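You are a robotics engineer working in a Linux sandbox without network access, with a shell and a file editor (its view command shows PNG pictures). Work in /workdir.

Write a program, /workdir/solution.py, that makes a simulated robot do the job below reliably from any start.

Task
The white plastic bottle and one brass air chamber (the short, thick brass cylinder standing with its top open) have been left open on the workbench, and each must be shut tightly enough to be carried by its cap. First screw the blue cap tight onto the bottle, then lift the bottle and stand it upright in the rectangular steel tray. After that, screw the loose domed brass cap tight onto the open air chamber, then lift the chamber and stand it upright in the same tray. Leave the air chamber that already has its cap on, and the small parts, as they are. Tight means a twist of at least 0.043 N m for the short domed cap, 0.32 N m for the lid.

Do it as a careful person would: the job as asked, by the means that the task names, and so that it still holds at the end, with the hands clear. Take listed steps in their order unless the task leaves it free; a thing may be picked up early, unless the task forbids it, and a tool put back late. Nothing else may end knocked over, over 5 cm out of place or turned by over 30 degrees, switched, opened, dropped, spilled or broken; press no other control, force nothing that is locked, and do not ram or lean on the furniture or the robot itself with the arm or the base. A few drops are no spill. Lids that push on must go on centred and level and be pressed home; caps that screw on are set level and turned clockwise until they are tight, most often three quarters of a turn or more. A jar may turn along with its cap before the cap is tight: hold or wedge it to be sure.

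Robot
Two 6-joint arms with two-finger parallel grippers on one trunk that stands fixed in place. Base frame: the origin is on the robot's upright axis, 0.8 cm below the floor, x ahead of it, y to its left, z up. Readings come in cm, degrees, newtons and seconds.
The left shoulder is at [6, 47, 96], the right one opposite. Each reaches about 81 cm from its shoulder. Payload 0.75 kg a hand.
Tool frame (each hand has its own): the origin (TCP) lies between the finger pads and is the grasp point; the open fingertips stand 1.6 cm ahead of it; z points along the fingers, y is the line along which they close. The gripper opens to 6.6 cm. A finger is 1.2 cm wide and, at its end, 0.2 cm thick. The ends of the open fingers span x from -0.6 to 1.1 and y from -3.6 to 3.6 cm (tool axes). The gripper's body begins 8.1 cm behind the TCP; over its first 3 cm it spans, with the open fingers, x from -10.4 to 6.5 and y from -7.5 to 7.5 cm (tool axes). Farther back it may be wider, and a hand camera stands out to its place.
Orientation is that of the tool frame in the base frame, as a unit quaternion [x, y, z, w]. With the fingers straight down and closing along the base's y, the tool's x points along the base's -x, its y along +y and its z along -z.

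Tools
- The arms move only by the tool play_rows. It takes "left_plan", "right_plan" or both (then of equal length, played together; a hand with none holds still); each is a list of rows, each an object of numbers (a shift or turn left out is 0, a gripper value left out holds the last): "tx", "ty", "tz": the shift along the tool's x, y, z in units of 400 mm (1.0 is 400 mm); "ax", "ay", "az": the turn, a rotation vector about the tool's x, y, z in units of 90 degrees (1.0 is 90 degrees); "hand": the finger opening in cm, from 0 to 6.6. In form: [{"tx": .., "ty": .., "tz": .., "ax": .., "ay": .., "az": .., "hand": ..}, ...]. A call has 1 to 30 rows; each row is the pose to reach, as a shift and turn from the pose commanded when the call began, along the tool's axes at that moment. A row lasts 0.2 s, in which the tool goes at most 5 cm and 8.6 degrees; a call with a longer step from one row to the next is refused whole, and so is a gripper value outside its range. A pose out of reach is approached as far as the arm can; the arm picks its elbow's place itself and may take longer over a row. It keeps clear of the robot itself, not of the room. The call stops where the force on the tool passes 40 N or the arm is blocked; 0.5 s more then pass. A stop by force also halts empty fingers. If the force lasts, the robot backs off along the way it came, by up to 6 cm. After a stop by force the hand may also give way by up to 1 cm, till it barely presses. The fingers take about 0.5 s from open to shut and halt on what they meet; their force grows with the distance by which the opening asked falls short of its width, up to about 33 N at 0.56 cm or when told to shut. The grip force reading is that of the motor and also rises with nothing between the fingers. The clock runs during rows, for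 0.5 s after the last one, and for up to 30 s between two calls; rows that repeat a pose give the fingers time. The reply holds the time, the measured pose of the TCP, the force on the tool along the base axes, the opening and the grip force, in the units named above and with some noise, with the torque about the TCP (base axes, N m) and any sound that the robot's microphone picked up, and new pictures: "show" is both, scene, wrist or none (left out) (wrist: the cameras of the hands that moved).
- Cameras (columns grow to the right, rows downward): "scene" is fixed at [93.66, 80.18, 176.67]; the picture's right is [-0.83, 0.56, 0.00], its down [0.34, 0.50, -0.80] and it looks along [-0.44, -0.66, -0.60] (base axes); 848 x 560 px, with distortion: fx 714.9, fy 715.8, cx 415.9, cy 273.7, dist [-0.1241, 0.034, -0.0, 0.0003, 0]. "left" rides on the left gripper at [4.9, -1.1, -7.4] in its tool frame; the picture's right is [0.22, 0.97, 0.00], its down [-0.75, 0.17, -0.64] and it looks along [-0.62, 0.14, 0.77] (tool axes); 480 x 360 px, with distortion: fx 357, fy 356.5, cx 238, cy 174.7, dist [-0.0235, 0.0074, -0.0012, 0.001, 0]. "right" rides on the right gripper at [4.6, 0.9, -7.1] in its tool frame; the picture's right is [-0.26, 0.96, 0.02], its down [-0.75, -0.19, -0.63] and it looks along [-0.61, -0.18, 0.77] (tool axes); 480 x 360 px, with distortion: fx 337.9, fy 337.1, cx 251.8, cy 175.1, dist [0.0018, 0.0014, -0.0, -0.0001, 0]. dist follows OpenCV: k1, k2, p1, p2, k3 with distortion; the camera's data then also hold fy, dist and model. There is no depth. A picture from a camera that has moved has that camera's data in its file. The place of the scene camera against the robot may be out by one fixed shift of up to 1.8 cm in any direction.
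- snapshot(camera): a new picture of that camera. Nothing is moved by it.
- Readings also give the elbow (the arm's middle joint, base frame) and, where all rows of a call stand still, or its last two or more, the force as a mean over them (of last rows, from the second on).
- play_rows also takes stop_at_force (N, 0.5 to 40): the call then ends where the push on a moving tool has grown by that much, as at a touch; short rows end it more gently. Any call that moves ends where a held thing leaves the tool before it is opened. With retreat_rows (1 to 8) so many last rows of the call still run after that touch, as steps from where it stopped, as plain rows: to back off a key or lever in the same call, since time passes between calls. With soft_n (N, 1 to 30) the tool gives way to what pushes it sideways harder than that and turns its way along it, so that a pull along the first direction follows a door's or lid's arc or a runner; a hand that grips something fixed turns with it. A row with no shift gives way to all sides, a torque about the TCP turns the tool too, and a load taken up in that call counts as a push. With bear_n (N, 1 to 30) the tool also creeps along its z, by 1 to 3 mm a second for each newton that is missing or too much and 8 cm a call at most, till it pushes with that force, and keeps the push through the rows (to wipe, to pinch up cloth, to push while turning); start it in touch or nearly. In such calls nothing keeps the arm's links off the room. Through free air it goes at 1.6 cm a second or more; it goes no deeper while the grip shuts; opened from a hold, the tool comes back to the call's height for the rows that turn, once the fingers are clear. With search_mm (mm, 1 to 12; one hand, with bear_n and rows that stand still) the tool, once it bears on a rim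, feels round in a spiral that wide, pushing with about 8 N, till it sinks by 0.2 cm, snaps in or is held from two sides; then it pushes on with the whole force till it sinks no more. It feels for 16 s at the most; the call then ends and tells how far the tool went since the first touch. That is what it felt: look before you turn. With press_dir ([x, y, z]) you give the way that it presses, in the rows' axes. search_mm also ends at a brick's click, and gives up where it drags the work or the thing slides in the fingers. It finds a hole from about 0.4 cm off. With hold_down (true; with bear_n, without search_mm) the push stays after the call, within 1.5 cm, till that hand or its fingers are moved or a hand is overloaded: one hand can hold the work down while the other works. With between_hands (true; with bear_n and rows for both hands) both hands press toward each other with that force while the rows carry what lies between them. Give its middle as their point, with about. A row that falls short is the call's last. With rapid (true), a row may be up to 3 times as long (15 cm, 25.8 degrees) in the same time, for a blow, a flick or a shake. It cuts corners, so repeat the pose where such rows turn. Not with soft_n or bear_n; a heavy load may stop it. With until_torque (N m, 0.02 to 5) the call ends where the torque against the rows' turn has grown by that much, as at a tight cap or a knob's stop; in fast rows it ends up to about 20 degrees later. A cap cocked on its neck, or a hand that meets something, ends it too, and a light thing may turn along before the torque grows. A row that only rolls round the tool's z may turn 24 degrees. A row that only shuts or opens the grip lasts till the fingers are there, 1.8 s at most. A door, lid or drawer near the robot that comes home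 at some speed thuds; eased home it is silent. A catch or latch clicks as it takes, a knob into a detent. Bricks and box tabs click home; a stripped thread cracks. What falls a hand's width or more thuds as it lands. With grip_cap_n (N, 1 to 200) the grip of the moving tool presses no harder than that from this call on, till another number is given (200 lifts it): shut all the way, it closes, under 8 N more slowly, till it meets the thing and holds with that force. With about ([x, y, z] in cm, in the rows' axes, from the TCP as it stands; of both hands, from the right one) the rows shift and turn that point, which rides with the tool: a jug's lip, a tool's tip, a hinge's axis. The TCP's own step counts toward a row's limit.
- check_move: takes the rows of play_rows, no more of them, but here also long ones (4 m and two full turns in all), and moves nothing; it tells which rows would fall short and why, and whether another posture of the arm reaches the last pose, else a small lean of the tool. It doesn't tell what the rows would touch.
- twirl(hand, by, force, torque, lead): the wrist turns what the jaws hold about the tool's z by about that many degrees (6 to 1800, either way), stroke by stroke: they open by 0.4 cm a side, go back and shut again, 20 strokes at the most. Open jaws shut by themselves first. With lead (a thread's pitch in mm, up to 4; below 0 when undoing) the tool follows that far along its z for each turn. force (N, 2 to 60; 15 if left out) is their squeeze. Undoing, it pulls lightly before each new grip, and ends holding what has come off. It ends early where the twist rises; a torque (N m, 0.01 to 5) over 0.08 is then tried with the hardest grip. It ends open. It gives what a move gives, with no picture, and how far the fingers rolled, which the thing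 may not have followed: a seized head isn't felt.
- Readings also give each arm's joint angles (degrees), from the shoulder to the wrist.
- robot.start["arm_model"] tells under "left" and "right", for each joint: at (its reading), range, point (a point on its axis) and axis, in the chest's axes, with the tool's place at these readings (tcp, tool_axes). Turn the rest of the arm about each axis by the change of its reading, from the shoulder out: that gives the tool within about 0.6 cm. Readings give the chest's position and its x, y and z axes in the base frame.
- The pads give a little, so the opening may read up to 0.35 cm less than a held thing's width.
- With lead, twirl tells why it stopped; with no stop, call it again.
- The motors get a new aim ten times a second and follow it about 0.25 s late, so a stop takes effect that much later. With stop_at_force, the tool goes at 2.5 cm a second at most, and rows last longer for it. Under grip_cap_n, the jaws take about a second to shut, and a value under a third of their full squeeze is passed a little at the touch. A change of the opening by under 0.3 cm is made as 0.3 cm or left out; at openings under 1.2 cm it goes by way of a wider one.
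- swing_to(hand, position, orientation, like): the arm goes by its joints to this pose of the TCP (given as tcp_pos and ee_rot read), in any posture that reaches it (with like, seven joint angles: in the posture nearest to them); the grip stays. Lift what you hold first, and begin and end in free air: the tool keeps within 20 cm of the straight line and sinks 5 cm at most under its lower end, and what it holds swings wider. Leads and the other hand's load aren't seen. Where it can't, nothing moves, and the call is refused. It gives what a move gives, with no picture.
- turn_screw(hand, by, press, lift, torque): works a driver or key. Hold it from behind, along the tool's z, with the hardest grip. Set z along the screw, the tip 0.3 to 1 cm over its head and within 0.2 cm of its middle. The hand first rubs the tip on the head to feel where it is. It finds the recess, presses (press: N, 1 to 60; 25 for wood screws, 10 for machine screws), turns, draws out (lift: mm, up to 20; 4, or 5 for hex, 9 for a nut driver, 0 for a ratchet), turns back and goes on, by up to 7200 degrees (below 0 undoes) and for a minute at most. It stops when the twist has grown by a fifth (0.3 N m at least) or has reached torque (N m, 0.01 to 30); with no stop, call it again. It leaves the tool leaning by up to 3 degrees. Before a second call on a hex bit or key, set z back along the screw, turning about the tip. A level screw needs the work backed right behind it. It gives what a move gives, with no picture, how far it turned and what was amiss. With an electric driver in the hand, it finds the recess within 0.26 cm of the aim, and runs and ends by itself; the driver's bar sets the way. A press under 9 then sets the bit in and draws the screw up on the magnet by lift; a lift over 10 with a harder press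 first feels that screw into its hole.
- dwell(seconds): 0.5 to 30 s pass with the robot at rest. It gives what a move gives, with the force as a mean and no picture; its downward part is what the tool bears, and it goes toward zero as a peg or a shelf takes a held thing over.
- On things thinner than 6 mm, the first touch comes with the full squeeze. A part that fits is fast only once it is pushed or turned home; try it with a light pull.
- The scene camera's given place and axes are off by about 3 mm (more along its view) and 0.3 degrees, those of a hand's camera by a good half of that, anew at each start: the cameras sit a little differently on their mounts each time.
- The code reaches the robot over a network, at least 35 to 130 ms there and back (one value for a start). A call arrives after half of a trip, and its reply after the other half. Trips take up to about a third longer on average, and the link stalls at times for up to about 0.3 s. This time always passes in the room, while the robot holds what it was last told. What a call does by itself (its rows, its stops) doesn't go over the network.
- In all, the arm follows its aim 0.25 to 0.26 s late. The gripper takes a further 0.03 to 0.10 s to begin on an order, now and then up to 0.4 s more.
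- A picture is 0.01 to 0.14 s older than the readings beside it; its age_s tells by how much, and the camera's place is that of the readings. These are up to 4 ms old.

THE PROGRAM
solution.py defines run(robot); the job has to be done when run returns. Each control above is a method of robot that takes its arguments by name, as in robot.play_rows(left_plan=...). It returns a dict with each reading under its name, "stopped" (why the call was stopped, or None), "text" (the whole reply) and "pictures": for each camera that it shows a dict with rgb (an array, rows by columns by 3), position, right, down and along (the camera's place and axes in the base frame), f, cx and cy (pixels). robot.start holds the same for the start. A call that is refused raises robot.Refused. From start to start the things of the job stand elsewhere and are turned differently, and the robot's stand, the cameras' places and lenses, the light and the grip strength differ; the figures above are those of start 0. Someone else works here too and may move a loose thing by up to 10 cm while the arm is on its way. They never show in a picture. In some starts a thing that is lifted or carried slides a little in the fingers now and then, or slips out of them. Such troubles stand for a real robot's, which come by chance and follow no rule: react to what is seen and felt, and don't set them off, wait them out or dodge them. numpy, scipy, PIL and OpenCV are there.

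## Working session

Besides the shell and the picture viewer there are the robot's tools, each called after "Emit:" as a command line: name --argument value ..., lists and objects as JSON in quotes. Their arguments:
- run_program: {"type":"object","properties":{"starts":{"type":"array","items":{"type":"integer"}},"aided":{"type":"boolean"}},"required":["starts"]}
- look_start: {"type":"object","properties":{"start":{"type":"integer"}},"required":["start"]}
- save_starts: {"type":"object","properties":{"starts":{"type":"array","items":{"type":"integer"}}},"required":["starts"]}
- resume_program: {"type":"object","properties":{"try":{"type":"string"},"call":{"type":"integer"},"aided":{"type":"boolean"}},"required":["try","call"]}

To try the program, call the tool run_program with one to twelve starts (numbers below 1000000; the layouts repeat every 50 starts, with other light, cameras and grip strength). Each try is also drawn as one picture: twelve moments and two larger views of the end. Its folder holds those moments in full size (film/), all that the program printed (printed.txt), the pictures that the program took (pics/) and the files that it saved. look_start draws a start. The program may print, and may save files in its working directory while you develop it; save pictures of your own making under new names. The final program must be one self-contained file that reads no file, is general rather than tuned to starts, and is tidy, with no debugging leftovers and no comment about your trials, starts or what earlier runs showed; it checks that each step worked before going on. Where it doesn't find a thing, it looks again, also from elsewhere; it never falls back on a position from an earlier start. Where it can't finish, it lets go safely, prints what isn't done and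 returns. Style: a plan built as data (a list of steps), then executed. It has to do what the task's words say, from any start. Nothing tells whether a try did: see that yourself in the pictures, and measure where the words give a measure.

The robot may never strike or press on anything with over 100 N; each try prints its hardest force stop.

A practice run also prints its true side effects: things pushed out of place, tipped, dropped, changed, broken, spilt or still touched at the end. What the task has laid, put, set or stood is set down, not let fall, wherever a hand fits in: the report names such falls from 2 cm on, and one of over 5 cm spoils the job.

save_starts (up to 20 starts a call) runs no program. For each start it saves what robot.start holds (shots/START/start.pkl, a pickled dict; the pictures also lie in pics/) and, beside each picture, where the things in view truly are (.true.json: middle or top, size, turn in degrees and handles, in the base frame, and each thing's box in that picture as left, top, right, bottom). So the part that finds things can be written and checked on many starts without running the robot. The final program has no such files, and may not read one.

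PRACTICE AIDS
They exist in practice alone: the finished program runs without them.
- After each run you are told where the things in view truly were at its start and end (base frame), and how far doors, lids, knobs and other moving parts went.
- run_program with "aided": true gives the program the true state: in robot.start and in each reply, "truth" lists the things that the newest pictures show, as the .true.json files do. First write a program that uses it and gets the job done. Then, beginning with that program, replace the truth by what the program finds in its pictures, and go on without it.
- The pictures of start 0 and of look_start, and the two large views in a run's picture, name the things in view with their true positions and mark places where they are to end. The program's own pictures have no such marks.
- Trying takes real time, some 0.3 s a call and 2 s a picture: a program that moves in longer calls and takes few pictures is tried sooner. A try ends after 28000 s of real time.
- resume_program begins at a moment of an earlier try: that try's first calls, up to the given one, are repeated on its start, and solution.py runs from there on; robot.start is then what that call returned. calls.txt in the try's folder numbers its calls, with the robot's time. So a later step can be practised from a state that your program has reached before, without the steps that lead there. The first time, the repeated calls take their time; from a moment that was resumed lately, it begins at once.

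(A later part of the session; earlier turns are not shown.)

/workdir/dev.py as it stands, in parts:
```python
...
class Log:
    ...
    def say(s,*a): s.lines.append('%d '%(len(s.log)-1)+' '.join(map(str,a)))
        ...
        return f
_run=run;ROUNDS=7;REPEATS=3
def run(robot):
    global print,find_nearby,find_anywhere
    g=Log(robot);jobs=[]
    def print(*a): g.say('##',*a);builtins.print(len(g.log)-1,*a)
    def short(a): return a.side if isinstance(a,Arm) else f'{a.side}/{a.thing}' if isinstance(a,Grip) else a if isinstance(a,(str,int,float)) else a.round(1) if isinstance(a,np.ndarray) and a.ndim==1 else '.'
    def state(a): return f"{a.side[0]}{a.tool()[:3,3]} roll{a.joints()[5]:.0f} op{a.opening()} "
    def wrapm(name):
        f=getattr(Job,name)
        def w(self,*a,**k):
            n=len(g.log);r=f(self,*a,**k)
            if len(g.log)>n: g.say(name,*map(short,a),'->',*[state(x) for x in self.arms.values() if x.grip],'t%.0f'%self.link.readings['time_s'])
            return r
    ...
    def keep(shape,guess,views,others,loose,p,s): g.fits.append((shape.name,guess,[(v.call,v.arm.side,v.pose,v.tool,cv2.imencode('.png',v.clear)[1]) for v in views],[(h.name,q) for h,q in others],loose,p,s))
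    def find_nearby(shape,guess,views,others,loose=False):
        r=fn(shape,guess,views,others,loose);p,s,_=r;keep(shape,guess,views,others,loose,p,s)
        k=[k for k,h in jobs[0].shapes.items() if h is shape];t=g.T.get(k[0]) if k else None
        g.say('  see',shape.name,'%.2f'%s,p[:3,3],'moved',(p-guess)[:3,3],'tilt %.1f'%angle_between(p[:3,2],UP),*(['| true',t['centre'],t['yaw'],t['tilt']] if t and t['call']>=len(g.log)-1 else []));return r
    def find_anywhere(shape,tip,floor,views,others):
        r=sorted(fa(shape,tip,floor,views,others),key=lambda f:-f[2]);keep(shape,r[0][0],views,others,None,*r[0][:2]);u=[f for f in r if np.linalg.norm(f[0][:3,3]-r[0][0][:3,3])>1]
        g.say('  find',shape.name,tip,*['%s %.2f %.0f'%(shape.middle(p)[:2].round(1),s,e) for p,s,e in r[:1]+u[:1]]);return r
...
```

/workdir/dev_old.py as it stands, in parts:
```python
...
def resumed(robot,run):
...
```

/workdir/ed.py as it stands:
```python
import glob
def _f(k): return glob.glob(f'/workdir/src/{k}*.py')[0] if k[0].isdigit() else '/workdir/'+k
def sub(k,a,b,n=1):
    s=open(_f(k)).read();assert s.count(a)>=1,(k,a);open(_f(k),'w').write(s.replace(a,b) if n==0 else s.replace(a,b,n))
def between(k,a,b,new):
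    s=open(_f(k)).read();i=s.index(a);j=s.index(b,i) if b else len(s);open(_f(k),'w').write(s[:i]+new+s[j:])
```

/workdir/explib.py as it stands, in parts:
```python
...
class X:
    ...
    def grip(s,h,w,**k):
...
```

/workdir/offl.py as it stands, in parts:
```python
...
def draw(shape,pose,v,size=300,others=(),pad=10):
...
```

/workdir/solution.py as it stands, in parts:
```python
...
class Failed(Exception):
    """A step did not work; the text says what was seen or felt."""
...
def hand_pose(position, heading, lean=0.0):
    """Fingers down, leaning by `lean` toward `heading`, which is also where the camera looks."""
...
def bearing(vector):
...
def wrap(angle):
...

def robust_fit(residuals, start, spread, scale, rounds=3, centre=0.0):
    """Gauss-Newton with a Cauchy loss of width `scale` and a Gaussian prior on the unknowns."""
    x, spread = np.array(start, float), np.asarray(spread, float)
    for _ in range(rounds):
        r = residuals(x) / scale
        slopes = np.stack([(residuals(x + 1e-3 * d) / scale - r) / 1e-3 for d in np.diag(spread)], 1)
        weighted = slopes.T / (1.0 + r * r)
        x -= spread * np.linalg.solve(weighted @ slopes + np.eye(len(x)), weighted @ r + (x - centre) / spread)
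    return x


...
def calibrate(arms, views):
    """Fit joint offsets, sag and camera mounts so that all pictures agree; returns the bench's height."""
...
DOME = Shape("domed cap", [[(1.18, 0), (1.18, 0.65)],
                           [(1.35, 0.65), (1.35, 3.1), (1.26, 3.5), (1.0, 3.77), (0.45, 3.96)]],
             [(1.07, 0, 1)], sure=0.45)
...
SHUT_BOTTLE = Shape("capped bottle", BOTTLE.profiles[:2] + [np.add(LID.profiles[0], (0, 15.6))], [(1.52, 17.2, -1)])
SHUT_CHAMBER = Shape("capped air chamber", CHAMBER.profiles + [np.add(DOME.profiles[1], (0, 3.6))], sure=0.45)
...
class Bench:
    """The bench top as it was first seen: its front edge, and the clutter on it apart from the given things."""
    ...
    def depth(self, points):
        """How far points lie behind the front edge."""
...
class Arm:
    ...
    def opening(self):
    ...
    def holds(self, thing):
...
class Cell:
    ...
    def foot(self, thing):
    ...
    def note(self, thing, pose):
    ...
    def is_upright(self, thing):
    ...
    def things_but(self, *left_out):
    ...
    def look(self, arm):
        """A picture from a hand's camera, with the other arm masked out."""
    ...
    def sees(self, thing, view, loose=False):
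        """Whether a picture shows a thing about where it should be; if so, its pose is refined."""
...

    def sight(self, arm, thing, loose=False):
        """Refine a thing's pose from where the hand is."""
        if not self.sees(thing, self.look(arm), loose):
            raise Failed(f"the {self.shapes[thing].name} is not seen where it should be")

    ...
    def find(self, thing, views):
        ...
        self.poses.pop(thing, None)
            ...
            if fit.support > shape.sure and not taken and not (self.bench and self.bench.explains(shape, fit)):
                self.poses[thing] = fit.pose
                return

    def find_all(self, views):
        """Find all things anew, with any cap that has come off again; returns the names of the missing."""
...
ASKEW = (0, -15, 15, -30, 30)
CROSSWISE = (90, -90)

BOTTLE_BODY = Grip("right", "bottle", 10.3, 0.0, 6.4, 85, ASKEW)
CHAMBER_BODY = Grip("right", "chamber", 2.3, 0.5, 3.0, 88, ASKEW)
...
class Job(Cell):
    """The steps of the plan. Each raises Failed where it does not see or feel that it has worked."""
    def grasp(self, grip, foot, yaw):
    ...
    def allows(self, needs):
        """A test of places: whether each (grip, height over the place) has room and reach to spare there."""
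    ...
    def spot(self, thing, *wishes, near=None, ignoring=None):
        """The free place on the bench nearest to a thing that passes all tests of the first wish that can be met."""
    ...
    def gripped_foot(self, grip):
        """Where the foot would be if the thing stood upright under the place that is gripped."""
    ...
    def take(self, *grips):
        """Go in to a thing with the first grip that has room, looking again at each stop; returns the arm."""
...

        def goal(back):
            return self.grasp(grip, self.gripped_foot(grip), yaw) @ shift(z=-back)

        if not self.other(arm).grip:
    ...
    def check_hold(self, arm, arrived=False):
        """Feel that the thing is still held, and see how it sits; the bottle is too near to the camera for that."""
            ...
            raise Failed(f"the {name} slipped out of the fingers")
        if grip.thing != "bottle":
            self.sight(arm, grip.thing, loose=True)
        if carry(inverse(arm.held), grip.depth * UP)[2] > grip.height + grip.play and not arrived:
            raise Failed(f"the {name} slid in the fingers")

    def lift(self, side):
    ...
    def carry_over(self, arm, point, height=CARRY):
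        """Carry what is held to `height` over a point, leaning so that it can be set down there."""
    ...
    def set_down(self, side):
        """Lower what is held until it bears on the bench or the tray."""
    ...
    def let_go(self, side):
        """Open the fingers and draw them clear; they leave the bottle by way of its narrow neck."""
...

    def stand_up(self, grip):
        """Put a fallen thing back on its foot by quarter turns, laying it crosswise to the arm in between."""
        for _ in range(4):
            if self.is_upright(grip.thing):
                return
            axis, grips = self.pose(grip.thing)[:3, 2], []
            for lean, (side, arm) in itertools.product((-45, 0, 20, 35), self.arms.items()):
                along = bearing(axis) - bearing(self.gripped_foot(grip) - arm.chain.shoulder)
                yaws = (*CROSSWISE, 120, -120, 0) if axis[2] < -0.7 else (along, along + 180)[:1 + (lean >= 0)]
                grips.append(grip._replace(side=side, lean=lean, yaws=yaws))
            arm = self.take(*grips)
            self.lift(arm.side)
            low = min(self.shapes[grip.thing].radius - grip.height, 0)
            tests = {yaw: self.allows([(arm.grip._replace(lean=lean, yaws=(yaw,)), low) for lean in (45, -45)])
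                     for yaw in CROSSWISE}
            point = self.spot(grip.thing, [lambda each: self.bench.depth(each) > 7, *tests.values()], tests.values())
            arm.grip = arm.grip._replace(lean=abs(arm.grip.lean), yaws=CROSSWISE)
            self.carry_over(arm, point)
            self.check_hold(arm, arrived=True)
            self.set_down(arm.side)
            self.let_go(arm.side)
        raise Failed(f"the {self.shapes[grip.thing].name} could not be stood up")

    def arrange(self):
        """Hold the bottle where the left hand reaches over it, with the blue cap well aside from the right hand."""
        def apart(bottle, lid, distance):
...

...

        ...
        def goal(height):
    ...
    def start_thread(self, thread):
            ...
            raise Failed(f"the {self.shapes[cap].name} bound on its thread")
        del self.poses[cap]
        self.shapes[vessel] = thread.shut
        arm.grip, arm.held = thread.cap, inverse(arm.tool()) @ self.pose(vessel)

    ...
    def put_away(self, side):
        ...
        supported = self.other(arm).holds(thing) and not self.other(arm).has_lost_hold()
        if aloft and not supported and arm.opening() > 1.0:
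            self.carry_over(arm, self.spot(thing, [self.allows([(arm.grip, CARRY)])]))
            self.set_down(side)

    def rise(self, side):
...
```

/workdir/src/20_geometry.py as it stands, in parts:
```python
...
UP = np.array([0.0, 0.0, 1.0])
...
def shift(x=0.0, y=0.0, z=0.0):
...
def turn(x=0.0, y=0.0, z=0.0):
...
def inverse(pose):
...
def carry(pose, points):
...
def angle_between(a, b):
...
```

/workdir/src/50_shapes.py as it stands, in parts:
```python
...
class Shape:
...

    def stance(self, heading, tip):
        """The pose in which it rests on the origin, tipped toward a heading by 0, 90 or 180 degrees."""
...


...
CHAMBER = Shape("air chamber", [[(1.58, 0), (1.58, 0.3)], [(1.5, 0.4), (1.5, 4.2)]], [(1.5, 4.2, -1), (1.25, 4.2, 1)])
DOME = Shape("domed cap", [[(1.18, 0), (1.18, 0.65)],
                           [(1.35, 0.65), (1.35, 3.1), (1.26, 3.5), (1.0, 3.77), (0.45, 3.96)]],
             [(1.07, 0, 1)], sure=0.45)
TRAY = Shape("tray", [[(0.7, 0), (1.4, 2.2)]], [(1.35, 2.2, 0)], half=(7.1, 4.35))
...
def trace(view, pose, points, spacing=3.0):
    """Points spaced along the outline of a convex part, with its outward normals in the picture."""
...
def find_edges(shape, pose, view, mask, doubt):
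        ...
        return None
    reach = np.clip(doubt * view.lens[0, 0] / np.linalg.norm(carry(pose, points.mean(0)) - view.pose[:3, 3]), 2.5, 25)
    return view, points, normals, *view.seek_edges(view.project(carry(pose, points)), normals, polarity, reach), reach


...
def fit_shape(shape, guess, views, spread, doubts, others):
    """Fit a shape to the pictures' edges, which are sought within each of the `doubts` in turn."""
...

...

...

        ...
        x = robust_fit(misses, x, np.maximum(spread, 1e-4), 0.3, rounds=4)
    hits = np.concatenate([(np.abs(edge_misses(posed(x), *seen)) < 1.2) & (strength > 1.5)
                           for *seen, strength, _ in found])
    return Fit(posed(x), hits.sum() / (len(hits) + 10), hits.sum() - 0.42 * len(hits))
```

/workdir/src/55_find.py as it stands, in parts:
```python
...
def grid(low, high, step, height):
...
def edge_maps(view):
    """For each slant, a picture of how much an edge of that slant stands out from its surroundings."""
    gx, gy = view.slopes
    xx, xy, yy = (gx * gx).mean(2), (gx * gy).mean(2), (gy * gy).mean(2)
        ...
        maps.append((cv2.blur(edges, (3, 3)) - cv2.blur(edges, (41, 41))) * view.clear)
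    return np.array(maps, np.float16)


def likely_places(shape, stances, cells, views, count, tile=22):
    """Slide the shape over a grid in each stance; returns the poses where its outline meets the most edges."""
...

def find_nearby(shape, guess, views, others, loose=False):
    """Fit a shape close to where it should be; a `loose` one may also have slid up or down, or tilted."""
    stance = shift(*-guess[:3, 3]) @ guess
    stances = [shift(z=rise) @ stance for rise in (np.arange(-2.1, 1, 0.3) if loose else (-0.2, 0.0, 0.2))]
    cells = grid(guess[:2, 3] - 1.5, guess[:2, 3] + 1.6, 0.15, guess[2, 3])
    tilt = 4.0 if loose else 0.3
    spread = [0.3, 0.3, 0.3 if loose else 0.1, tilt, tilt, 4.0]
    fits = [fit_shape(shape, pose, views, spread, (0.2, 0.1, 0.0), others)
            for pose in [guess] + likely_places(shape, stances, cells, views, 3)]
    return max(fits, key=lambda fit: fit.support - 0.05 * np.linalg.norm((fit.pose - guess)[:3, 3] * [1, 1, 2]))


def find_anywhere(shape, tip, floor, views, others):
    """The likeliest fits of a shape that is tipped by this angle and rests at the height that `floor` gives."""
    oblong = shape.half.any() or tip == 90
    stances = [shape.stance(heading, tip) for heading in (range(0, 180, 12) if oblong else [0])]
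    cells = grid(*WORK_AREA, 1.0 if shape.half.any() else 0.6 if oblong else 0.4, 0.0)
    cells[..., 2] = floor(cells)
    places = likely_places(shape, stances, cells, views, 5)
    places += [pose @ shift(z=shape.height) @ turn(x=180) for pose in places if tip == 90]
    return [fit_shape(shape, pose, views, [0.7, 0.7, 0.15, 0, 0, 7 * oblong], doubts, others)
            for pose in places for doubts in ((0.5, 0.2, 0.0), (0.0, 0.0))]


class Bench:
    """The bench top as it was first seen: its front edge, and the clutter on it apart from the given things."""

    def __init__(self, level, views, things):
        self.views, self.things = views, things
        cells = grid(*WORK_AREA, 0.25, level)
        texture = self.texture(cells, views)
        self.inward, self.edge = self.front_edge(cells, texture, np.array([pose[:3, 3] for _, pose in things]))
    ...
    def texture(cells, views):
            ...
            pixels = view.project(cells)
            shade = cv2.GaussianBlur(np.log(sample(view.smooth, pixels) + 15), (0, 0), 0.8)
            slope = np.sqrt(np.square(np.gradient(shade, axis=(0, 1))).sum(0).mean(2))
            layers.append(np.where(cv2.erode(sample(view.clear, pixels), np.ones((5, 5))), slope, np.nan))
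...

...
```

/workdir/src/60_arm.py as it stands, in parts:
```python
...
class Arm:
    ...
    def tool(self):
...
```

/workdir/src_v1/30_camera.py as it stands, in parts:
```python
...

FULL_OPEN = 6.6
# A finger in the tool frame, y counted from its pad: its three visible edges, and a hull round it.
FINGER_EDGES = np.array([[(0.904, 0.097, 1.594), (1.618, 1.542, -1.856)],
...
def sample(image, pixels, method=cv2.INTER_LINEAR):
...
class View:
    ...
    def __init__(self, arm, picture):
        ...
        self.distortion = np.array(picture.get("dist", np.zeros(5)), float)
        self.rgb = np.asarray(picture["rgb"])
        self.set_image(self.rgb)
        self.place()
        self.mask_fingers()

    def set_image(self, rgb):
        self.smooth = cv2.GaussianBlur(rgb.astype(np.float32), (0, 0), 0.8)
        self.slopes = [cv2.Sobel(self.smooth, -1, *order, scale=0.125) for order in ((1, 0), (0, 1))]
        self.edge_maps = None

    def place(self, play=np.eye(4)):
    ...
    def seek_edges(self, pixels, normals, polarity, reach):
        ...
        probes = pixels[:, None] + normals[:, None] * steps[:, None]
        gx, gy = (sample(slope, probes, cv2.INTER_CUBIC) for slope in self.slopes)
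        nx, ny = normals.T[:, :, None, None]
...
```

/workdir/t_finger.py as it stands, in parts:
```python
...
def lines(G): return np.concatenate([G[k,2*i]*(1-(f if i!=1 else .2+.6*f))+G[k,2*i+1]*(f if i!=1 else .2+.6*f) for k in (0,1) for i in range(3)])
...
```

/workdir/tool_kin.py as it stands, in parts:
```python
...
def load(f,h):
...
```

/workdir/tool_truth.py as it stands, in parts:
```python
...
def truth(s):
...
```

View /workdir/v/a.png

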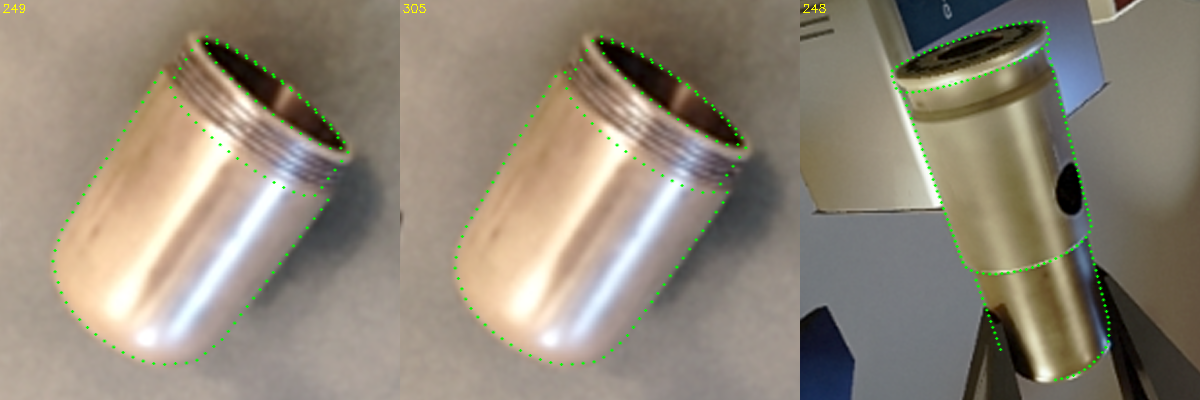

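```bash
cd /workdir && export OMP_NUM_THREADS=1 OPENBLAS_NUM_THREADS=1 && cat > e9.py <<'E'
from ed import *
# memory
sub('30','''        self.smooth = cv2.GaussianBlur(rgb.astype(np.float32), (0, 0), 0.8)
        self.slopes = [cv2.Sobel(self.smooth, -1, *order, scale=0.125) for order in ((1, 0), (0, 1))]
        self.edge_maps = None
''','''        self.rgb, smooth = rgb, cv2.GaussianBlur(rgb.astype(np.float32), (0, 0), 0.8)
        self.slopes = [cv2.Sobel(smooth, -1, *order, scale=FINE / 8).astype(np.int16) for order in ((1, 0), (0, 1))]
''')
sub('30','''        self.rgb = np.asarray(picture["rgb"])
        self.set_image(self.rgb)
''','''        self.set_image(np.asarray(picture["rgb"]))
''')
sub('30','FULL_OPEN = 6.6\n','FINE = np.float32(120)  # steps to the unit, in maps that are stored as whole numbers\nFULL_OPEN = 6.6\n')
sub('30','(sample(slope, probes, cv2.INTER_CUBIC) for slope','(sample(slope, probes, cv2.INTER_CUBIC) / FINE for slope')
sub('55','gx, gy = view.slopes','gx, gy = (slope / FINE for slope in view.slopes)')
sub('55','return np.array(maps, np.float16)','return np.rint(FINE * np.array(maps)).astype(np.int8)')
sub('55','''            shade = cv2.GaussianBlur(np.log(sample(view.smooth, pixels) + 15), (0, 0), 0.8)
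''','''            smooth = cv2.GaussianBlur(view.rgb.astype(np.float32), (0, 0), 0.8)
            shade = cv2.GaussianBlur(np.log(sample(smooth, pixels) + 15), (0, 0), 0.8)
''')
# dome
sub('50','[[(1.18, 0), (1.18, 0.65)],','[[(1.26, 0), (1.26, 0.65)],')
sub('50','[(1.07, 0, 1)]','[(1.11, 0, 1)]')
between('55','def find_nearby(','def find_anywhere(','''def find_nearby(shape, guess, views, others, loose=False):
    """Fit a shape close to where it should be; a `loose` one may also have slid up or down, or tilted."""
    middle, lying = shape.middle(guess), abs(guess[2, 2]) < 0.5 and not loose
    rises = np.arange(-2.1, 1, 0.3) if loose else (-0.2, 0.0, 0.2)
    moves = [turn(z=yaw) for yaw in range(0, 360, 10)] if lying else [shift(z=rise) for rise in rises]
    cells = grid(middle[:2] - 1.5, middle[:2] + 1.6, 0.15, middle[2])
    places = likely_places(shape, [move @ shift(*-middle) @ guess for move in moves], cells, views, 3)
    places += [shape.reversed(pose) for pose in places if lying]
    tilt = 4.0 if loose else 0.3
    spread = [0.3, 0.3, 0.3 if loose else 0.1, tilt, tilt, 4.0]
    fits = [fit_shape(shape, pose, views, spread, (0.2, 0.1, 0.0), others) for pose in [guess] + places]
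    return max(fits, key=lambda fit: fit.support - 0.05 * np.linalg.norm((shape.middle(fit.pose) - middle) * [1, 1, 2]))


def find_in_hand(shape, guess, view, depth):
    """Fit a shape that is held `depth` ahead of the TCP: it may have slid down, and also swung between the pads."""
    fits = [fit_shape(shape, shift(z=-slide) @ guess, [view], [0.08, 0.08, 0.04 + 0.1 * (slide > 0), 0.3, 0.3, 0],
                      (0.25, 0.1, 0.0), []) for slide in np.arange(0, 2.6, 0.35)]
    slid = max(fits, key=lambda fit: fit.support + 0.1 * (fit is fits[0]))
    if slid.support > shape.sure + 0.15:
        return slid
    pads = view.tool @ shift(z=depth)
    stances = [shift(*-pads[:3, 3]) @ pads @ turn(y=swing) @ inverse(pads) @ shift(z=-slide) @ guess
               for slide in np.arange(0, 0.6 * shape.height, 0.3) for swing in range(-48, 49, 6)]
    cells = carry(pads, [[(x, 0, 0) for x in np.arange(-1.2, 1.25, 0.08)]])
    swung = [fit_shape(shape, pose, [view], [0.2, 0.2, 0.2, 3, 3, 3], (0.2, 0.1, 0.0), [])
             for pose in likely_places(shape, stances, cells, [view], 4, tile=99)]
    return max([slid] + swung, key=lambda fit: fit.support + 0.15 * (fit is slid))


''')
sub('55','places += [pose @ shift(z=shape.height) @ turn(x=180) for pose in places if tip == 90]','places += [shape.reversed(pose) for pose in places if tip == 90]')
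sub('50','''    def stance(self''','''    def reversed(self, pose):
        return pose @ shift(z=self.height) @ turn(x=180)

    def stance(self''')
E
python e9.py; cat > t_held3.py <<'E'
from offl import *
TN={'domed cap':'short domed cap','blue cap':'lid','capped air chamber':'air chamber','air chamber':'air chamber'}
for run in sys.argv[1:]:
    F=fits(run);h0={};out=[]
    for f in F:
        sh,g,V,O,lo,p,s=f
        if lo is None or sh.name not in TN: continue
        v=V[0];k=v.arm.side
        if not lo or v.opening>3.5: h0.pop(k,0);continue
        if k not in h0: h0[k]=inverse(v.tool)@g
        t=time.time();r=find_in_hand(sh,v.tool@h0[k],v,.9);h=inverse(v.tool)@r.pose
        d=sh.middle(h)-sh.middle(h0[k]);h0[k]=h
        out.append(f"{v.call}{k[0]} {sh.name[0]} {s:.2f}>{r.support:.2f} {d[0]:.2f},{d[2]:.2f} t{angle_between(r.pose[:3,2],UP):.0f}/{v.truth.get(TN[sh.name],{}).get('tilt')}")
    print(run[4:],*out,sep=' | ')
E
python t_held3.py 018_start{8,12,14} 019_start{2,4,7,9,10}
```

```text
start8 | 81l b 0.86>0.86 -0.01,-0.07 t0/0 | 84l b 0.75>0.73 0.04,-0.08 t0/0 | 113l b 0.67>0.57 -0.33,-0.00 t2/0 | 116l b 0.78>0.66 0.10,-0.27 t2/0 | 189l d 0.75>0.69 -0.06,-0.02 t0/0 | 193l d 0.63>0.82 -0.01,-0.01 t1/0 | 255l c 0.84>0.79 0.06,-0.09 t1/0 | 257l c 0.77>0.80 0.02,-0.03 t2/1 | 259l c 0.73>0.72 0.00,-0.02 t2/1 | 298r c 0.54>0.46 -0.04,0.04 t0/1 | 301r c 0.60>0.60 -0.04,0.12 t2/0 | 307r c 0.65>0.66 -0.00,-0.01 t3/1
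start12 | 76l b 0.87>0.86 -0.03,-0.03 t0/0 | 78l b 0.89>0.88 -0.00,0.01 t0/0 | 104l b 0.70>0.67 -0.01,-0.09 t1/1 | 107l b 0.72>0.77 0.04,-0.02 t1/1 | 170l d 0.82>0.80 -0.02,-0.05 t0/1 | 240l d 0.69>0.62 -0.09,0.08 t89/89 | 243l d 0.57>0.57 -0.11,0.06 t9/12 | 259l d 0.63>0.78 0.03,1.56 t0/1 | 332l d 0.81>0.78 0.00,-0.08 t0/0 | 336l d 0.76>0.75 0.01,-0.01 t0/0 | 387l c 0.86>0.86 0.01,-0.09 t1/0 | 389l c 0.87>0.85 0.01,-0.01 t2/1 | 391l c 0.84>0.84 0.00,-0.01 t2/1 | 434r c 0.64>0.49 -0.11,0.15 t1/1 | 437r c 0.68>0.68 0.45,0.92 t1/1
start14 | 82l b 0.71>0.69 -0.06,-0.02 t2/0 | 85l b 0.71>0.71 0.00,-0.01 t3/0 | 112l b 0.76>0.77 -0.05,-0.07 t1/0 | 116l b 0.69>0.68 0.07,0.11 t1/1 | 184l d 0.56>0.60 -0.03,0.04 t0/0 | 188l d 0.74>0.81 0.01,-0.05 t0/0 | 244l c 0.87>0.87 0.04,-0.07 t1/0 | 246l c 0.87>0.87 -0.00,0.01 t2/1 | 248l c 0.87>0.87 -0.00,-0.00 t2/1 | 281r c 0.58>0.52 -0.08,0.07 t0/1 | 284r c 0.61>0.64 -0.04,0.08 t1/0 | 289r c 0.60>0.57 0.01,-0.04 t2/0
start2 | 77l b 0.91>0.90 -0.01,-0.07 t0/0 | 79l b 0.80>0.79 -0.02,0.05 t0/0 | 106l b 0.77>0.78 -0.03,0.00 t0/0 | 110l b 0.74>0.85 0.04,-0.08 t2/0 | 178l d 0.71>0.71 0.00,0.00 t0/0 | 182l d 0.80>0.79 0.01,-0.01 t1/1
start4 | 76l b 0.55>0.64 -0.03,-0.01 t1/0 | 80l b 0.66>0.69 -0.00,0.01 t1/1 | 109l b 0.75>0.73 -0.02,-0.07 t1/1 | 112l b 0.88>0.86 -0.00,0.01 t2/0 | 174l d 0.87>0.77 0.04,0.03 t1/0 | 178l d 0.70>0.83 0.02,-0.02 t1/1 | 240l c 0.86>0.84 0.05,-0.15 t1/1 | 242l c 0.83>0.80 0.01,-0.00 t1/0 | 244l c 0.76>0.78 -0.00,-0.01 t2/1 | 280r c 0.59>0.50 -0.18,0.21 t2/0 | 283r c 0.37>0.59 2.04,1.20 t24/21
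start7 | 81l b 0.74>0.74 -0.02,-0.07 t2/0 | 83l b 0.70>0.70 0.01,-0.03 t3/0 | 112l b 0.74>0.72 -0.05,-0.07 t2/0 | 116l b 0.76>0.76 -0.00,-0.01 t3/0 | 185l a 0.75>0.76 -0.05,0.02 t1/0 | 187l a 0.71>0.71 -0.01,0.01 t2/0 | 205l d 0.77>0.79 -0.03,-0.02 t1/0 | 209l d 0.78>0.83 0.01,-0.01 t1/1 | 264l c 0.70>0.69 0.02,-0.04 t1/0 | 266l c 0.70>0.68 -0.00,0.00 t1/1 | 268l c 0.83>0.66 -0.00,-0.00 t0/1 | 302r c 0.56>0.51 -0.15,0.19 t0/1 | 305r c 0.55>0.54 0.02,-0.01 t2/1 | 310r c 0.59>0.65 0.00,0.00 t2/0
start9 | 78l b 0.76>0.73 -0.02,-0.08 t2/0 | 80l b 0.80>0.80 -0.02,0.04 t3/0 | 108l b 0.83>0.88 0.03,-0.03 t3/0 | 112l b 0.87>0.85 -0.06,0.00 t2/1 | 180l d 0.75>0.75 -0.01,1.35 t1/0 | 251l d 0.67>0.71 0.02,-0.04 t0/0 | 255l d 0.74>0.78 0.18,-0.03 t1/0 | 307l c 0.77>0.76 0.06,-0.05 t2/1 | 310l c 0.81>0.81 0.01,-0.03 t2/1 | 312l c 0.78>0.80 0.01,-0.02 t2/1 | 348r c 0.52>0.51 -0.13,0.55 t1/1 | 350r c 0.64>0.57 -0.04,0.05 t0/1 | 355r c 0.58>0.69 0.01,0.09 t1/0
start10 | 76l b 0.91>0.91 -0.08,-0.03 t1/0 | 78l b 0.67>0.64 0.02,-0.08 t1/1 | 107l b 0.81>0.82 0.02,-0.06 t2/0 | 111l b 0.76>0.79 -0.01,0.02 t3/0 | 174l a 0.71>0.68 -0.04,-0.07 t2/0 | 177l a 0.73>0.67 0.01,-0.02 t2/0 | 200l d 0.83>0.82 0.02,-0.01 t1/0 | 204l d 0.67>0.82 0.01,-0.01 t1/0 | 256l c 0.85>0.84 0.01,-0.10 t1/0 | 259l c 0.81>0.81 0.00,0.01 t2/1 | 261l c 0.87>0.87 -0.01,-0.01 t2/1 | 297r c 0.52>0.48 -0.07,-0.00 t2/1 | 300r c 0.61>0.62 -0.10,0.01 t0/1 | 305r c 0.55>0.52 -0.04,0.02 t1/0
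```

```bash
cd /workdir && export OMP_NUM_THREADS=1 OPENBLAS_NUM_THREADS=1 && cat > t_a.py <<'E'
from offl import *
ims=[]
for run,c in (('018_start8',298),('019_start10',297),('018_start12',434),('018_start8',113)):
    for f in fits(run):
        sh,g,V,O,lo,p,s=f
        if V[0].call==c:
            r=find_in_hand(sh,g,V[0],.8);ims.append(draw(sh,r.pose,V[0],330,()))
cv2.imwrite('v/a.png',np.hstack(ims))
E
python t_a.py
```

```text
(no output)
```

View /workdir/v/a.png

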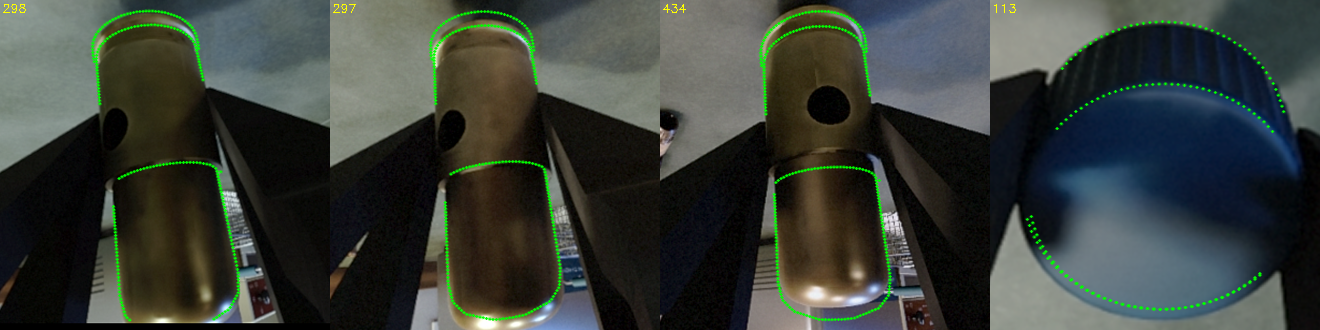

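```bash
cd /workdir && export OMP_NUM_THREADS=1 OPENBLAS_NUM_THREADS=1 && cat > e9.py <<'E'
from ed import *
between('55','def find_in_hand(','def find_anywhere(','''def find_in_hand(shape, guess, view, depth):
    """Fit a shape that is held `depth` ahead of the TCP: it may have slid down, or even swung between the pads."""
    def merit(fit):
        moved = shape.middle(fit.pose) - shape.middle(guess)
        return fit.support - min(0.3 * np.linalg.norm(moved * [1, 1, 0.2]), 0.12)

    pads, spread = view.tool @ shift(z=depth), [0.12, 0.12, 0.12, 0.6, 0.6, 0.6]
    best = fit_shape(shape, guess, [view], spread, (0.2, 0.1, 0.0), [])
    for swings, aside, step in (([0], 0.5, 0.1), (range(-48, 49, 4), 1.2, 0.25)):
        stances = [shift(*-pads[:3, 3]) @ pads @ turn(y=swing) @ inverse(pads) @ shift(z=-slide) @ guess
                   for slide in np.arange(-0.5, 0.5 + 0.4 * shape.height, step) for swing in swings]
        cells = carry(pads, [[(x, 0, 0) for x in np.arange(-aside, aside, 0.05)]])
        best = max([best] + [fit_shape(shape, pose, [view], spread, (0.15, 0.07, 0.0), [])
                             for pose in likely_places(shape, stances, cells, [view], 4, tile=99)], key=merit)
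        if best.support > shape.sure + 0.1:
            break
    return best


''')
sub('50','''    reach = np.clip(doubt * view.lens[0, 0] / np.linalg.norm(carry(pose, points.mean(0)) - view.pose[:3, 3]), 2.5, 25)
''','''    distance = np.linalg.norm(carry(pose, points.mean(0)) - view.pose[:3, 3])
    reach = np.clip(max(doubt, 0.075) * view.lens[0, 0] / distance, 2.5, 25)
''')
sub('50','''< 1.2) & (strength > 1.5)
                           for *seen, strength, _ in found])''','''< 0.48 * reach) & (strength > 1.5)
                           for *seen, strength, reach in found])''')
E
python e9.py; sed -i 's/d=sh.middle(h)/dt=time.time()-t;d=sh.middle(h)/; s/^        out.append(f"{v.call}/        if r.support<.62 or np.abs(d).max()>.15 or dt>1: out.append(f"{dt:.1f}s {v.call}/' t_held3.py
python t_held3.py 018_start{8,12,14} 019_start{2,4,7,9,10}; sed -i "s/(sh.middle(p)-vs.middle(last\[vs\])-d)@R,'%.2f'%s,.*$/(sh.middle((r:=find_in_hand(sh,v.tool@h0,v,1.)).pose)-vs.middle(last[vs])-d)@R,'%.2f'%r.support)/" t_held.py; python t_held.py 018_start{8,12,14} 019_start{2,4,7,9,10}
```

```text
start8 | 0.1s 113l b 0.67>0.71 -0.21,-0.33 t3/0 | 0.1s 255l c 0.84>0.83 0.10,-0.16 t2/0 | 0.6s 298r c 0.54>0.53 0.17,-0.07 t1/1 | 0.1s 301r c 0.60>0.60 -0.24,0.21 t2/0
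start12 | 0.1s 243l d 0.57>0.60 -0.08,0.01 t10/12 | 0.1s 259l d 0.63>0.79 0.01,1.59 t1/1 | 0.1s 434r c 0.64>0.61 0.02,0.51 t1/1 | 0.1s 437r c 0.68>0.68 0.30,0.35 t2/1
start14 | 0.1s 184l d 0.56>0.61 -0.02,0.04 t0/0 | 0.6s 281r c 0.58>0.56 0.01,-0.21 t3/1 | 0.1s 284r c 0.61>0.61 -0.05,0.17 t3/0 | 0.1s 289r c 0.60>0.64 0.09,-0.20 t4/0
start2
start4 | 0.1s 240l c 0.86>0.85 0.06,-0.19 t1/1 | 0.1s 280r c 0.59>0.55 -0.16,0.19 t3/0 | 0.6s 283r c 0.37>0.62 1.85,1.40 t24/21
start7 | 0.1s 302r c 0.56>0.63 -0.12,0.17 t2/1 | 0.1s 305r c 0.55>0.62 -0.04,0.04 t5/1
start9 | 0.1s 180l d 0.75>0.77 -0.01,1.34 t1/0 | 0.1s 255l d 0.74>0.77 0.18,-0.04 t1/0 | 0.1s 348r c 0.52>0.62 -0.36,0.38 t1/1 | 0.1s 350r c 0.64>0.65 0.24,0.20 t2/1
start10 | 0.1s 297r c 0.52>0.64 -0.18,-0.16 t1/1 | 0.1s 300r c 0.61>0.61 0.03,0.03 t3/1 | 0.1s 305r c 0.55>0.60 -0.01,-0.07 t3/0
018_start8 116 blue init [0.3  0.02 0.03] fit [ 0.1  -0.   -0.31] 0.80
018_start8 193 dome init [0.24 0.   0.01] fit [ 0.19 -0.01 -0.03] 0.84
018_start12 107 blue init [ 0.03 -0.02 -0.19] fit [ 0.05 -0.04 -0.33] 0.74
018_start12 336 dome init [0.02 0.09 0.07] fit [ 0.05  0.03 -0.04] 0.76
018_start14 116 blue init [ 0.08  0.07 -0.43] fit [ 0.06  0.01 -0.34] 0.70
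018_start14 188 dome init [ 0.06  0.   -0.04] fit [ 0.04 -0.05 -0.06] 0.81
019_start2 110 blue init [ 0.02 -0.09 -0.01] fit [ 0.03 -0.12 -0.11] 0.87
019_start2 182 dome init [ 0.11  0.03 -0.08] fit [ 0.11 -0.03 -0.08] 0.79
019_start4 112 blue init [-0.   -0.08 -0.2 ] fit [-0.03 -0.07 -0.26] 0.89
019_start4 178 dome init [-0.01  0.11 -0.09] fit [ 0.06  0.02 -0.09] 0.86
019_start7 116 blue init [ 0.19 -0.08 -0.16] fit [ 0.12 -0.11 -0.22] 0.77
019_start7 209 dome init [ 0.14  0.07 -0.08] fit [ 0.14  0.01 -0.13] 0.84
019_start9 112 blue init [ 0.13  0.04 -0.3 ] fit [ 0.1   0.01 -0.33] 0.94
019_start9 255 dome init [-0.18  0.03  0.03] fit [ 0.01 -0.04 -0.01] 0.83
019_start10 111 blue init [ 0.03  0.02 -0.17] fit [ 0.01 -0.02 -0.15] 0.88
019_start10 204 dome init [ 0.02 -0.02  0.09] fit [ 0.06 -0.08  0.06] 0.81
```

```bash
cd /workdir && export OMP_NUM_THREADS=1 OPENBLAS_NUM_THREADS=1 && cat > e9.py <<'E'
from ed import *
sub('80','''        if grip.thing != "bottle":
            self.sight(arm, grip.thing, loose=True)
''','''        if grip.thing != "bottle" and not self.sees_in_hand(arm):
            raise Failed(f"the {name} is not seen in the fingers")
''')
sub('70','''    def sight(self, arm''','''    def sees_in_hand(self, arm):
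        """Whether a hand's camera shows what that hand holds; if so, its pose is refined."""
        thing, shape = arm.grip.thing, self.shapes[arm.grip.thing]
        fit = find_in_hand(shape, arm.tool() @ arm.held, self.look(arm), arm.grip.depth)
        if fit.support > shape.sure:
            self.note(thing, fit.pose)
        return fit.support > shape.sure

    def sight(self, arm''')
sub('70','''                self.poses[thing] = fit.pose
                return
''','''                lying = abs(fit.pose[2, 2]) < 0.5
                self.poses[thing] = find_nearby(shape, fit.pose, views, others).pose if lying else fit.pose
                return
''')
sub('80','''        del self.poses[cap]
''','''        if not self.right.holds(vessel) and self.sees(vessel, self.look(arm)):
            if np.linalg.norm((self.foot(vessel) - self.foot(cap))[:2]) > 0.8:
                raise Failed(f"the {self.shapes[cap].name} slid off the mouth")
        del self.poses[cap]
''')
sub('80','''        if aloft and not supported and arm.opening() > 1.0:
''','''        if aloft and not supported and arm.opening() > 1.0:
            if thing != "bottle":
                self.sees_in_hand(arm)
''')
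sub('dev.py','global print,find_nearby,find_anywhere','global print,find_nearby,find_anywhere,find_in_hand')
sub('dev.py','''    def find_nearby(shape,guess,views,others,loose=False):
        r=fn(shape,guess,views,others,loose);''','''    fh=find_in_hand
    def find_in_hand(shape,guess,view,depth): return find_nearby(shape,guess,[view],[],True,fh(shape,guess,view,depth))
    def find_nearby(shape,guess,views,others,loose=False,r=None):
        r=r or fn(shape,guess,views,others,loose);''')
sub('dev.py',"if t and t['call']>=len(g.log)-1 else []","if t and t['call']>=len(g.log)-1 and len(views)==1 else []")
sub('dev.py','''_run=run;''','''def resumed(g,run,capped=(),tight=()):
    """the next Job gets the first survey of an earlier run"""
    L=pickle.load(open(f'/workdir/runs/{run}/log.pkl','rb'));link=None
    class Re: start=L[0][2];Refused=g.Refused
    job=Job(Re);views=[]
    for i,(n,k,r) in enumerate(L):
        job.link.readings.update(r)
        if n=='snapshot' and len(views)<16:
            h=k['camera'];p=r['pictures'][h];Re.snapshot=lambda camera:{'pictures':{h:dict(p,rgb=cv2.imdecode(np.frombuffer(p['rgb'],np.uint8),1))}}
            views.append(job.look(job.arms[h]))
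    job.level=calibrate([job.left,job.right],views);assert not job.find_all(views);job.bench=Bench(job.level,views,job.things_but())
    job.link.robot=g;job.link.readings.update(g.start);g.lines[:]=['0'];g.fits.clear()
    for v in capped: job.shapes[v]={'bottle':SHUT_BOTTLE,'chamber':SHUT_CHAMBER}[v];job.poses.pop({'bottle':'lid','chamber':'dome'}[v])
    job.tight=set(tight);Job.__init__=lambda s,r:s.__dict__.update(job.__dict__)
_run=run;''')
E
python e9.py; echo "def inject(g): resumed(g,'019_start2',['bottle'],['bottle'])" > inj.py; cat src/*.py dev.py inj.py > solution.py
(for i in $(seq 1 100); do ps -eo rss,args --sort=-rss | head -4 | tail -3 | cut -c1-70 | tr '\n' '|'; echo; sleep 5; done > /tmp/mem.txt 2>&1 &) 
```

```text
(no output)
```

Emit:
resume_program --try "019_start2" --call 195 --aided true

```text
start 2: the program ran to its end; ended at 1032 s after 339 calls; force stops 0; side effects: dome tipped; picture: runs/020_start2/film.png
truly, at the start (base frame, cm): bottle of cleaning concentrate middle [35.5, 10.5, 95.9], turned 108.0 degrees; parts tray top [35.9, -5.9, 87.9], turned -72.0 degrees; air chamber middle [47.2, 23.4, 89.6], turned -84.0 degrees; short domed cap middle [39.1, 34.8, 89.5], turned -87.0 degrees; lid middle [36.9, 19.7, 88.3], turned -87.0 degrees; hand pump middle [61.4, -42.1, 99.8], slid to -0.0 (shut 0.0, open 4.0); clamp ram middle [61.8, -32.0, 104.5], slid to 0.0 (shut 0.0, open 3.2); threaded pipe nipple middle [53.7, 20.4, 88.1], turned -73.0 degrees; lid of the wax tin middle [56.9, -51.3, 89.5], turned -87.0 degrees; threaded pipe nipple middle [54.3, 19.2, 88.1], turned -74.0 degrees; threaded pipe nipple middle [54.9, 18.1, 88.1], turned -74.0 degrees; clamp lever middle [63.7, -29.7, 108.5],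 turned to 0.0 degrees (shut 0.0, open 90.0); tin of wax middle [56.9, -51.3, 88.6], turned -87.0 degrees; threaded pipe nipple middle [55.3, 16.7, 88.1], turned -77.0 degrees; threaded pipe nipple middle [57.7, 22.3, 88.1], turned -69.0 degrees; threaded pipe nipple middle [55.5, 15.4, 88.1], turned -78.0 degrees
truly, at the end (base frame, cm): bottle of cleaning concentrate middle [35.4, -2.7, 96.3], turned 100.0 degrees; parts tray top [35.9, -5.9, 87.9], turned -72.0 degrees; air chamber middle [48.9, 24.1, 89.6], turned -87.0 degrees; short domed cap middle [38.1, 16.5, 88.8], turned -25.0 degrees; hand pump middle [61.4, -42.1, 99.8], slid to -0.0 (shut 0.0, open 4.0); clamp ram middle [61.8, -32.0, 104.5], slid to 0.0 (shut 0.0, open 3.2); lid middle [35.4, -2.7, 104.2], turned 143.0 degrees; clamp lever middle [63.7, -29.7, 108.5], turned to 0.0 degrees (shut 0.0, open 90.0); wire basket middle [54.0, 58.7, 92.1], turned -87.0 degrees; lid of the wax tin middle [56.9, -51.3, 89.5], turned -87.0 degrees; sealing pad middle [61.8, -32.0, 97.8], slid to -0.0 (shut 0.0, open 1.3)
truly, parts that move: hand pump slides from 0 (shut) to 40 (open) mm: -0 at the start, -0 to -0 on the way, -0 at the end; clamp ram slides from 0 (shut) to 32 (open) mm: 0 at the start, 0 to 0 on the way, 0 at the end; clamp lever turns from 0 (shut) to 90 (open) degrees: 0 at the start, 0 to 0 on the way, 0 at the end; vent button slides from 0 (shut) to 4 (open) mm: -0 at the start, -0 to -0 on the way, -0 at the end; gauge needle turns from 0 (shut) to 275 (open) degrees: -0 at the start, -0 to -0 on the way, -0 at the end; brass wire wheel turns from 0 (shut) to 360 (open) degrees: 0 at the start, 0 to 0 on the way, 0 at the end; sealing pad slides from 0 (shut) to 13 (open) mm: -0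 at the start, -0 to -0 on the way, -0 at the end
61 there is no free place for the domed cap
129 the domed cap is not seen in the fingers
198 there is no free place for the domed cap
266 there is no free place for the domed cap
334 there is no free place for the domed cap
335 while taking the hands away: there is no room for the domed cap
339 not done: set the domed cap on the air chamber; screw the domed cap tight; stand the air chamber in the tray
```

```bash
cd /workdir && sort -n /tmp/mem.txt | tail -2; cat > tr.sh <<'E'
#!/bin/bash
# tr.sh run a b : trace lines without the survey's candidates
awk -v a=$2 -v b=$3 '$1>=a && $1<=b' runs/$1/trace.txt | grep -v "find .*[0-9]$" | sed 's/ 180 \[.*=>/ =>/; s/  */ /g' | cut -c1-200
E
chmod +x tr.sh; sed -i 's/grep -v "find .\*\[0-9\]\$"/awk '"'"'!\/ find \/ || \/=>\/'"'"'/' tr.sh; ./tr.sh 020_start2 0 145
```

```text
0
51 find capped bottle => [34.9 -2.7] 0 | true [35.4, -2.7, 96.3] 0
51 find tray 0 [35.2 -6. ] 0.73 466 [ 63.1 -32.1] 0.50 97 => [35.2 -6. ] 0 | true [35.9, -5.9, 88.6] 0
51 find air chamber => [48.3 24.3] 0 | true [48.9, 24.1, 89.6] 0
51 see domed cap 0.67 [38.31 15.22 88.64] moved [ 0.1 0.06 -0.01] tilt 89.8 => [39.8 16.6] 90 | true [40.3, 16.5, 88.8] 90
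51 survey -> t513
54 see domed cap 0.68 [38.43 15.22 88.71] moved [ 0.12 -0. 0.08] tilt 89.6 | true [40.3, 16.5, 88.8] 133.0 90
56 see domed cap 0.74 [38.43 15.24 88.68] moved [-0.01 0.03 -0.03] tilt 89.4 | true [40.3, 16.5, 88.8] 133.0 90
59 take left/dome right/dome left/dome right/dome left/dome right/dome left/dome right/dome -> l[39.5 16.34 89.62] roll-84 op2.55 t554
61 see domed cap 0.68 [38.45 15.18 90.65] moved [ 0.01 -0.06 0.14] tilt 89.9 | true [40.3, 16.5, 90.6] 133.0 90
61 lift left -> l[39.55 16.29 91.45] roll-84 op2.55 t556
61 ## there is no free place for the domed cap
62 see domed cap 0.69 [38.46 15.2 90.63] moved [ 0.01 0.01 -0.02] tilt 89.8 | true [40.3, 16.5, 90.6] 133.0 90
63 carry_over left [39.9 16.5 87.3] -> l[39.52 16.32 91.54] roll-84 op2.55 t559
65 set_down left -> l[39.58 16.29 89.58] roll-85 op2.55 t562
67 let_go left -> t566
69 leave -> t570
120 find capped bottle => [34.9 -2.7] 0 | true [35.4, -2.7, 96.3] 0
120 find tray 0 [35.2 -6. ] 0.71 426 [ 62.1 -35.1] 0.44 30 => [35.2 -6. ] 0 | true [35.9, -5.9, 88.6] 0
120 find air chamber => [48.3 24.3] 0 | true [48.9, 24.1, 89.6] 0
120 see domed cap 0.48 [38.19 15.19 88.59] moved [-0.01 0.02 -0.02] tilt 90.1 => [39.2 16.9] 90 | true [40.3, 16.5, 88.8] 90
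120 survey -> t629
123 see domed cap 0.67 [38.43 15.25 88.68] moved [0.24 0.06 0.09] tilt 89.7 | true [40.3, 16.5, 88.8] 133.0 90
125 see domed cap 0.70 [38.46 15.21 88.74] moved [ 0.02 -0.04 0.05] tilt 89.5 | true [40.3, 16.5, 88.8] 133.0 90
127 take left/dome right/dome left/dome right/dome left/dome right/dome left/dome right/dome -> l[39.61 16.29 89.51] roll-101 op2.55 t671
129 see domed cap 0.36 [38.55 15.58 90.64] moved [0.11 0.4 0.01] tilt 90.1 | true [40.4, 16.9, 90.7] 151.0 89
129 ## the domed cap is not seen in the fingers
130 see domed cap 0.37 [38.56 15.57 90.63] moved [ 0.13 0.39 -0.01] tilt 89.9 | true [40.4, 16.9, 90.7] 151.0 89
131 carry_over left [39.9 16.6 87.3] -> l[39.56 16.33 91.47] roll-100 op2.55 t674
133 set_down left -> l[39.58 16.32 89.53] roll-100 op2.55 t678
135 let_go left -> t681
137 leave -> t686
```

```bash
cd /workdir && export OMP_NUM_THREADS=1 OPENBLAS_NUM_THREADS=1 && cat > e9.py <<'E'
from ed import *
between('55','def find_nearby(','def find_in_hand(','''def find_nearby(shape, guess, views, others, loose=False):
    """Fit a shape close to where it should be; a `loose` one may have slid or tilted, a lying one may have turned."""
    middle, tilt = shape.middle(guess), 4.0 if loose else 0.3
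    cells, places = grid(middle[:2] - 1.5, middle[:2] + 1.6, 0.15, middle[2]), [guess]
    for yaw in range(0, 360, 15) if is_lying(guess) else [0]:
        stances = [shift(z=rise) @ turn(z=yaw) @ shift(*-middle) @ guess
                   for rise in (np.arange(-2.1, 1, 0.3) if loose else (-0.2, 0.0, 0.2))]
        places += likely_places(shape, stances, cells, views, 1 if is_lying(guess) else 3)
    spread = [0.3, 0.3, 0.3 if loose else 0.1, tilt, tilt, 4.0]
    fits = [fit_shape(shape, pose, views, spread, (0.2, 0.1, 0.0), others) for pose in places]
    return max(fits, key=lambda fit: fit.support - 0.05 * np.linalg.norm((shape.middle(fit.pose) - middle) * [1, 1, 2]))


''')
sub('20','def robust_fit(','''def is_lying(pose):
    return abs(pose[2, 2]) < 0.5


def robust_fit(''')
sub('70','''                lying = abs(fit.pose[2, 2]) < 0.5
                self.poses[thing] = find_nearby(shape, fit.pose, views, others).pose if lying else fit.pose
''','''                self.poses[thing] = (find_nearby(shape, fit.pose, views, others) if is_lying(fit.pose) else fit).pose
''')
sub('80','''        def goal(back):
            return self.grasp(grip, self.gripped_foot(grip), yaw) @ shift(z=-back)
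''','''        def goal(back, first=self.pose(grip.thing)):
            veer = wrap(2 * (bearing(self.pose(grip.thing)[:3, 2]) - bearing(first[:3, 2]))) / 2
            return self.grasp(grip, self.gripped_foot(grip), yaw + veer * is_lying(first)) @ shift(z=-back)
''')
between('80','    def stand_up(','    def arrange(','''    def stand_up(self, grip):
        """Put a fallen thing back on its foot by quarter turns, laying it crosswise to the arm in between."""
        thing, shape = grip.thing, self.shapes[grip.thing]
        for _ in range(5):
            if self.is_upright(thing):
                return
            grips, low = [], min(shape.radius - grip.height, 0) + 0.5
            for lean, (side, arm) in itertools.product((QUARTER_TURN[0], 0, 20, 35), self.arms.items()):
                along = bearing(self.pose(thing)[:3, 2]) - bearing(self.gripped_foot(grip) - arm.chain.shoulder)
                yaws = (along, along + 180)[:1 + (lean >= 0)] if is_lying(self.pose(thing)) else CROSSWISE + ASKEW
                grips.append(grip._replace(side=side, lean=lean, yaws=yaws))
            arm = self.take(*grips)
            self.lift(arm.side)
            turns = self.allows([(arm.grip._replace(lean=lean, yaws=(yaw,)), low)
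                                 for lean in QUARTER_TURN for yaw in CROSSWISE])
            point = self.spot(thing, [lambda each: self.bench.depth(each) > 7, turns], [turns])
            rights = arm.grip.lean < 0 and (hand_pose(point, 0, QUARTER_TURN[1]) @ arm.held)[2, 2] > -0.5
            arm.grip = arm.grip._replace(lean=QUARTER_TURN[1] if rights else arm.grip.lean, yaws=CROSSWISE)
            self.carry_over(arm, point)
            self.check_hold(arm, arrived=True)
            self.set_down(arm.side)
            self.let_go(arm.side)
        raise Failed(f"the {shape.name} could not be stood up")

''')
sub('80','CROSSWISE = (90, -90)\n','CROSSWISE = (90, -90)\nQUARTER_TURN = (-40, 50)        # the leans between which a fallen thing is righted\n')
sub('dev.py',"g.say(name,*map(short,a),","g.say(name,*map(short,a[:1] if name=='take' else a),")
sub('dev.py','''op{a.opening()} "''','''op{a.opening()} lean{a.grip.lean}"''')
E
python e9.py; cat src/*.py dev.py inj.py > solution.py
```

```text
(no output)
```

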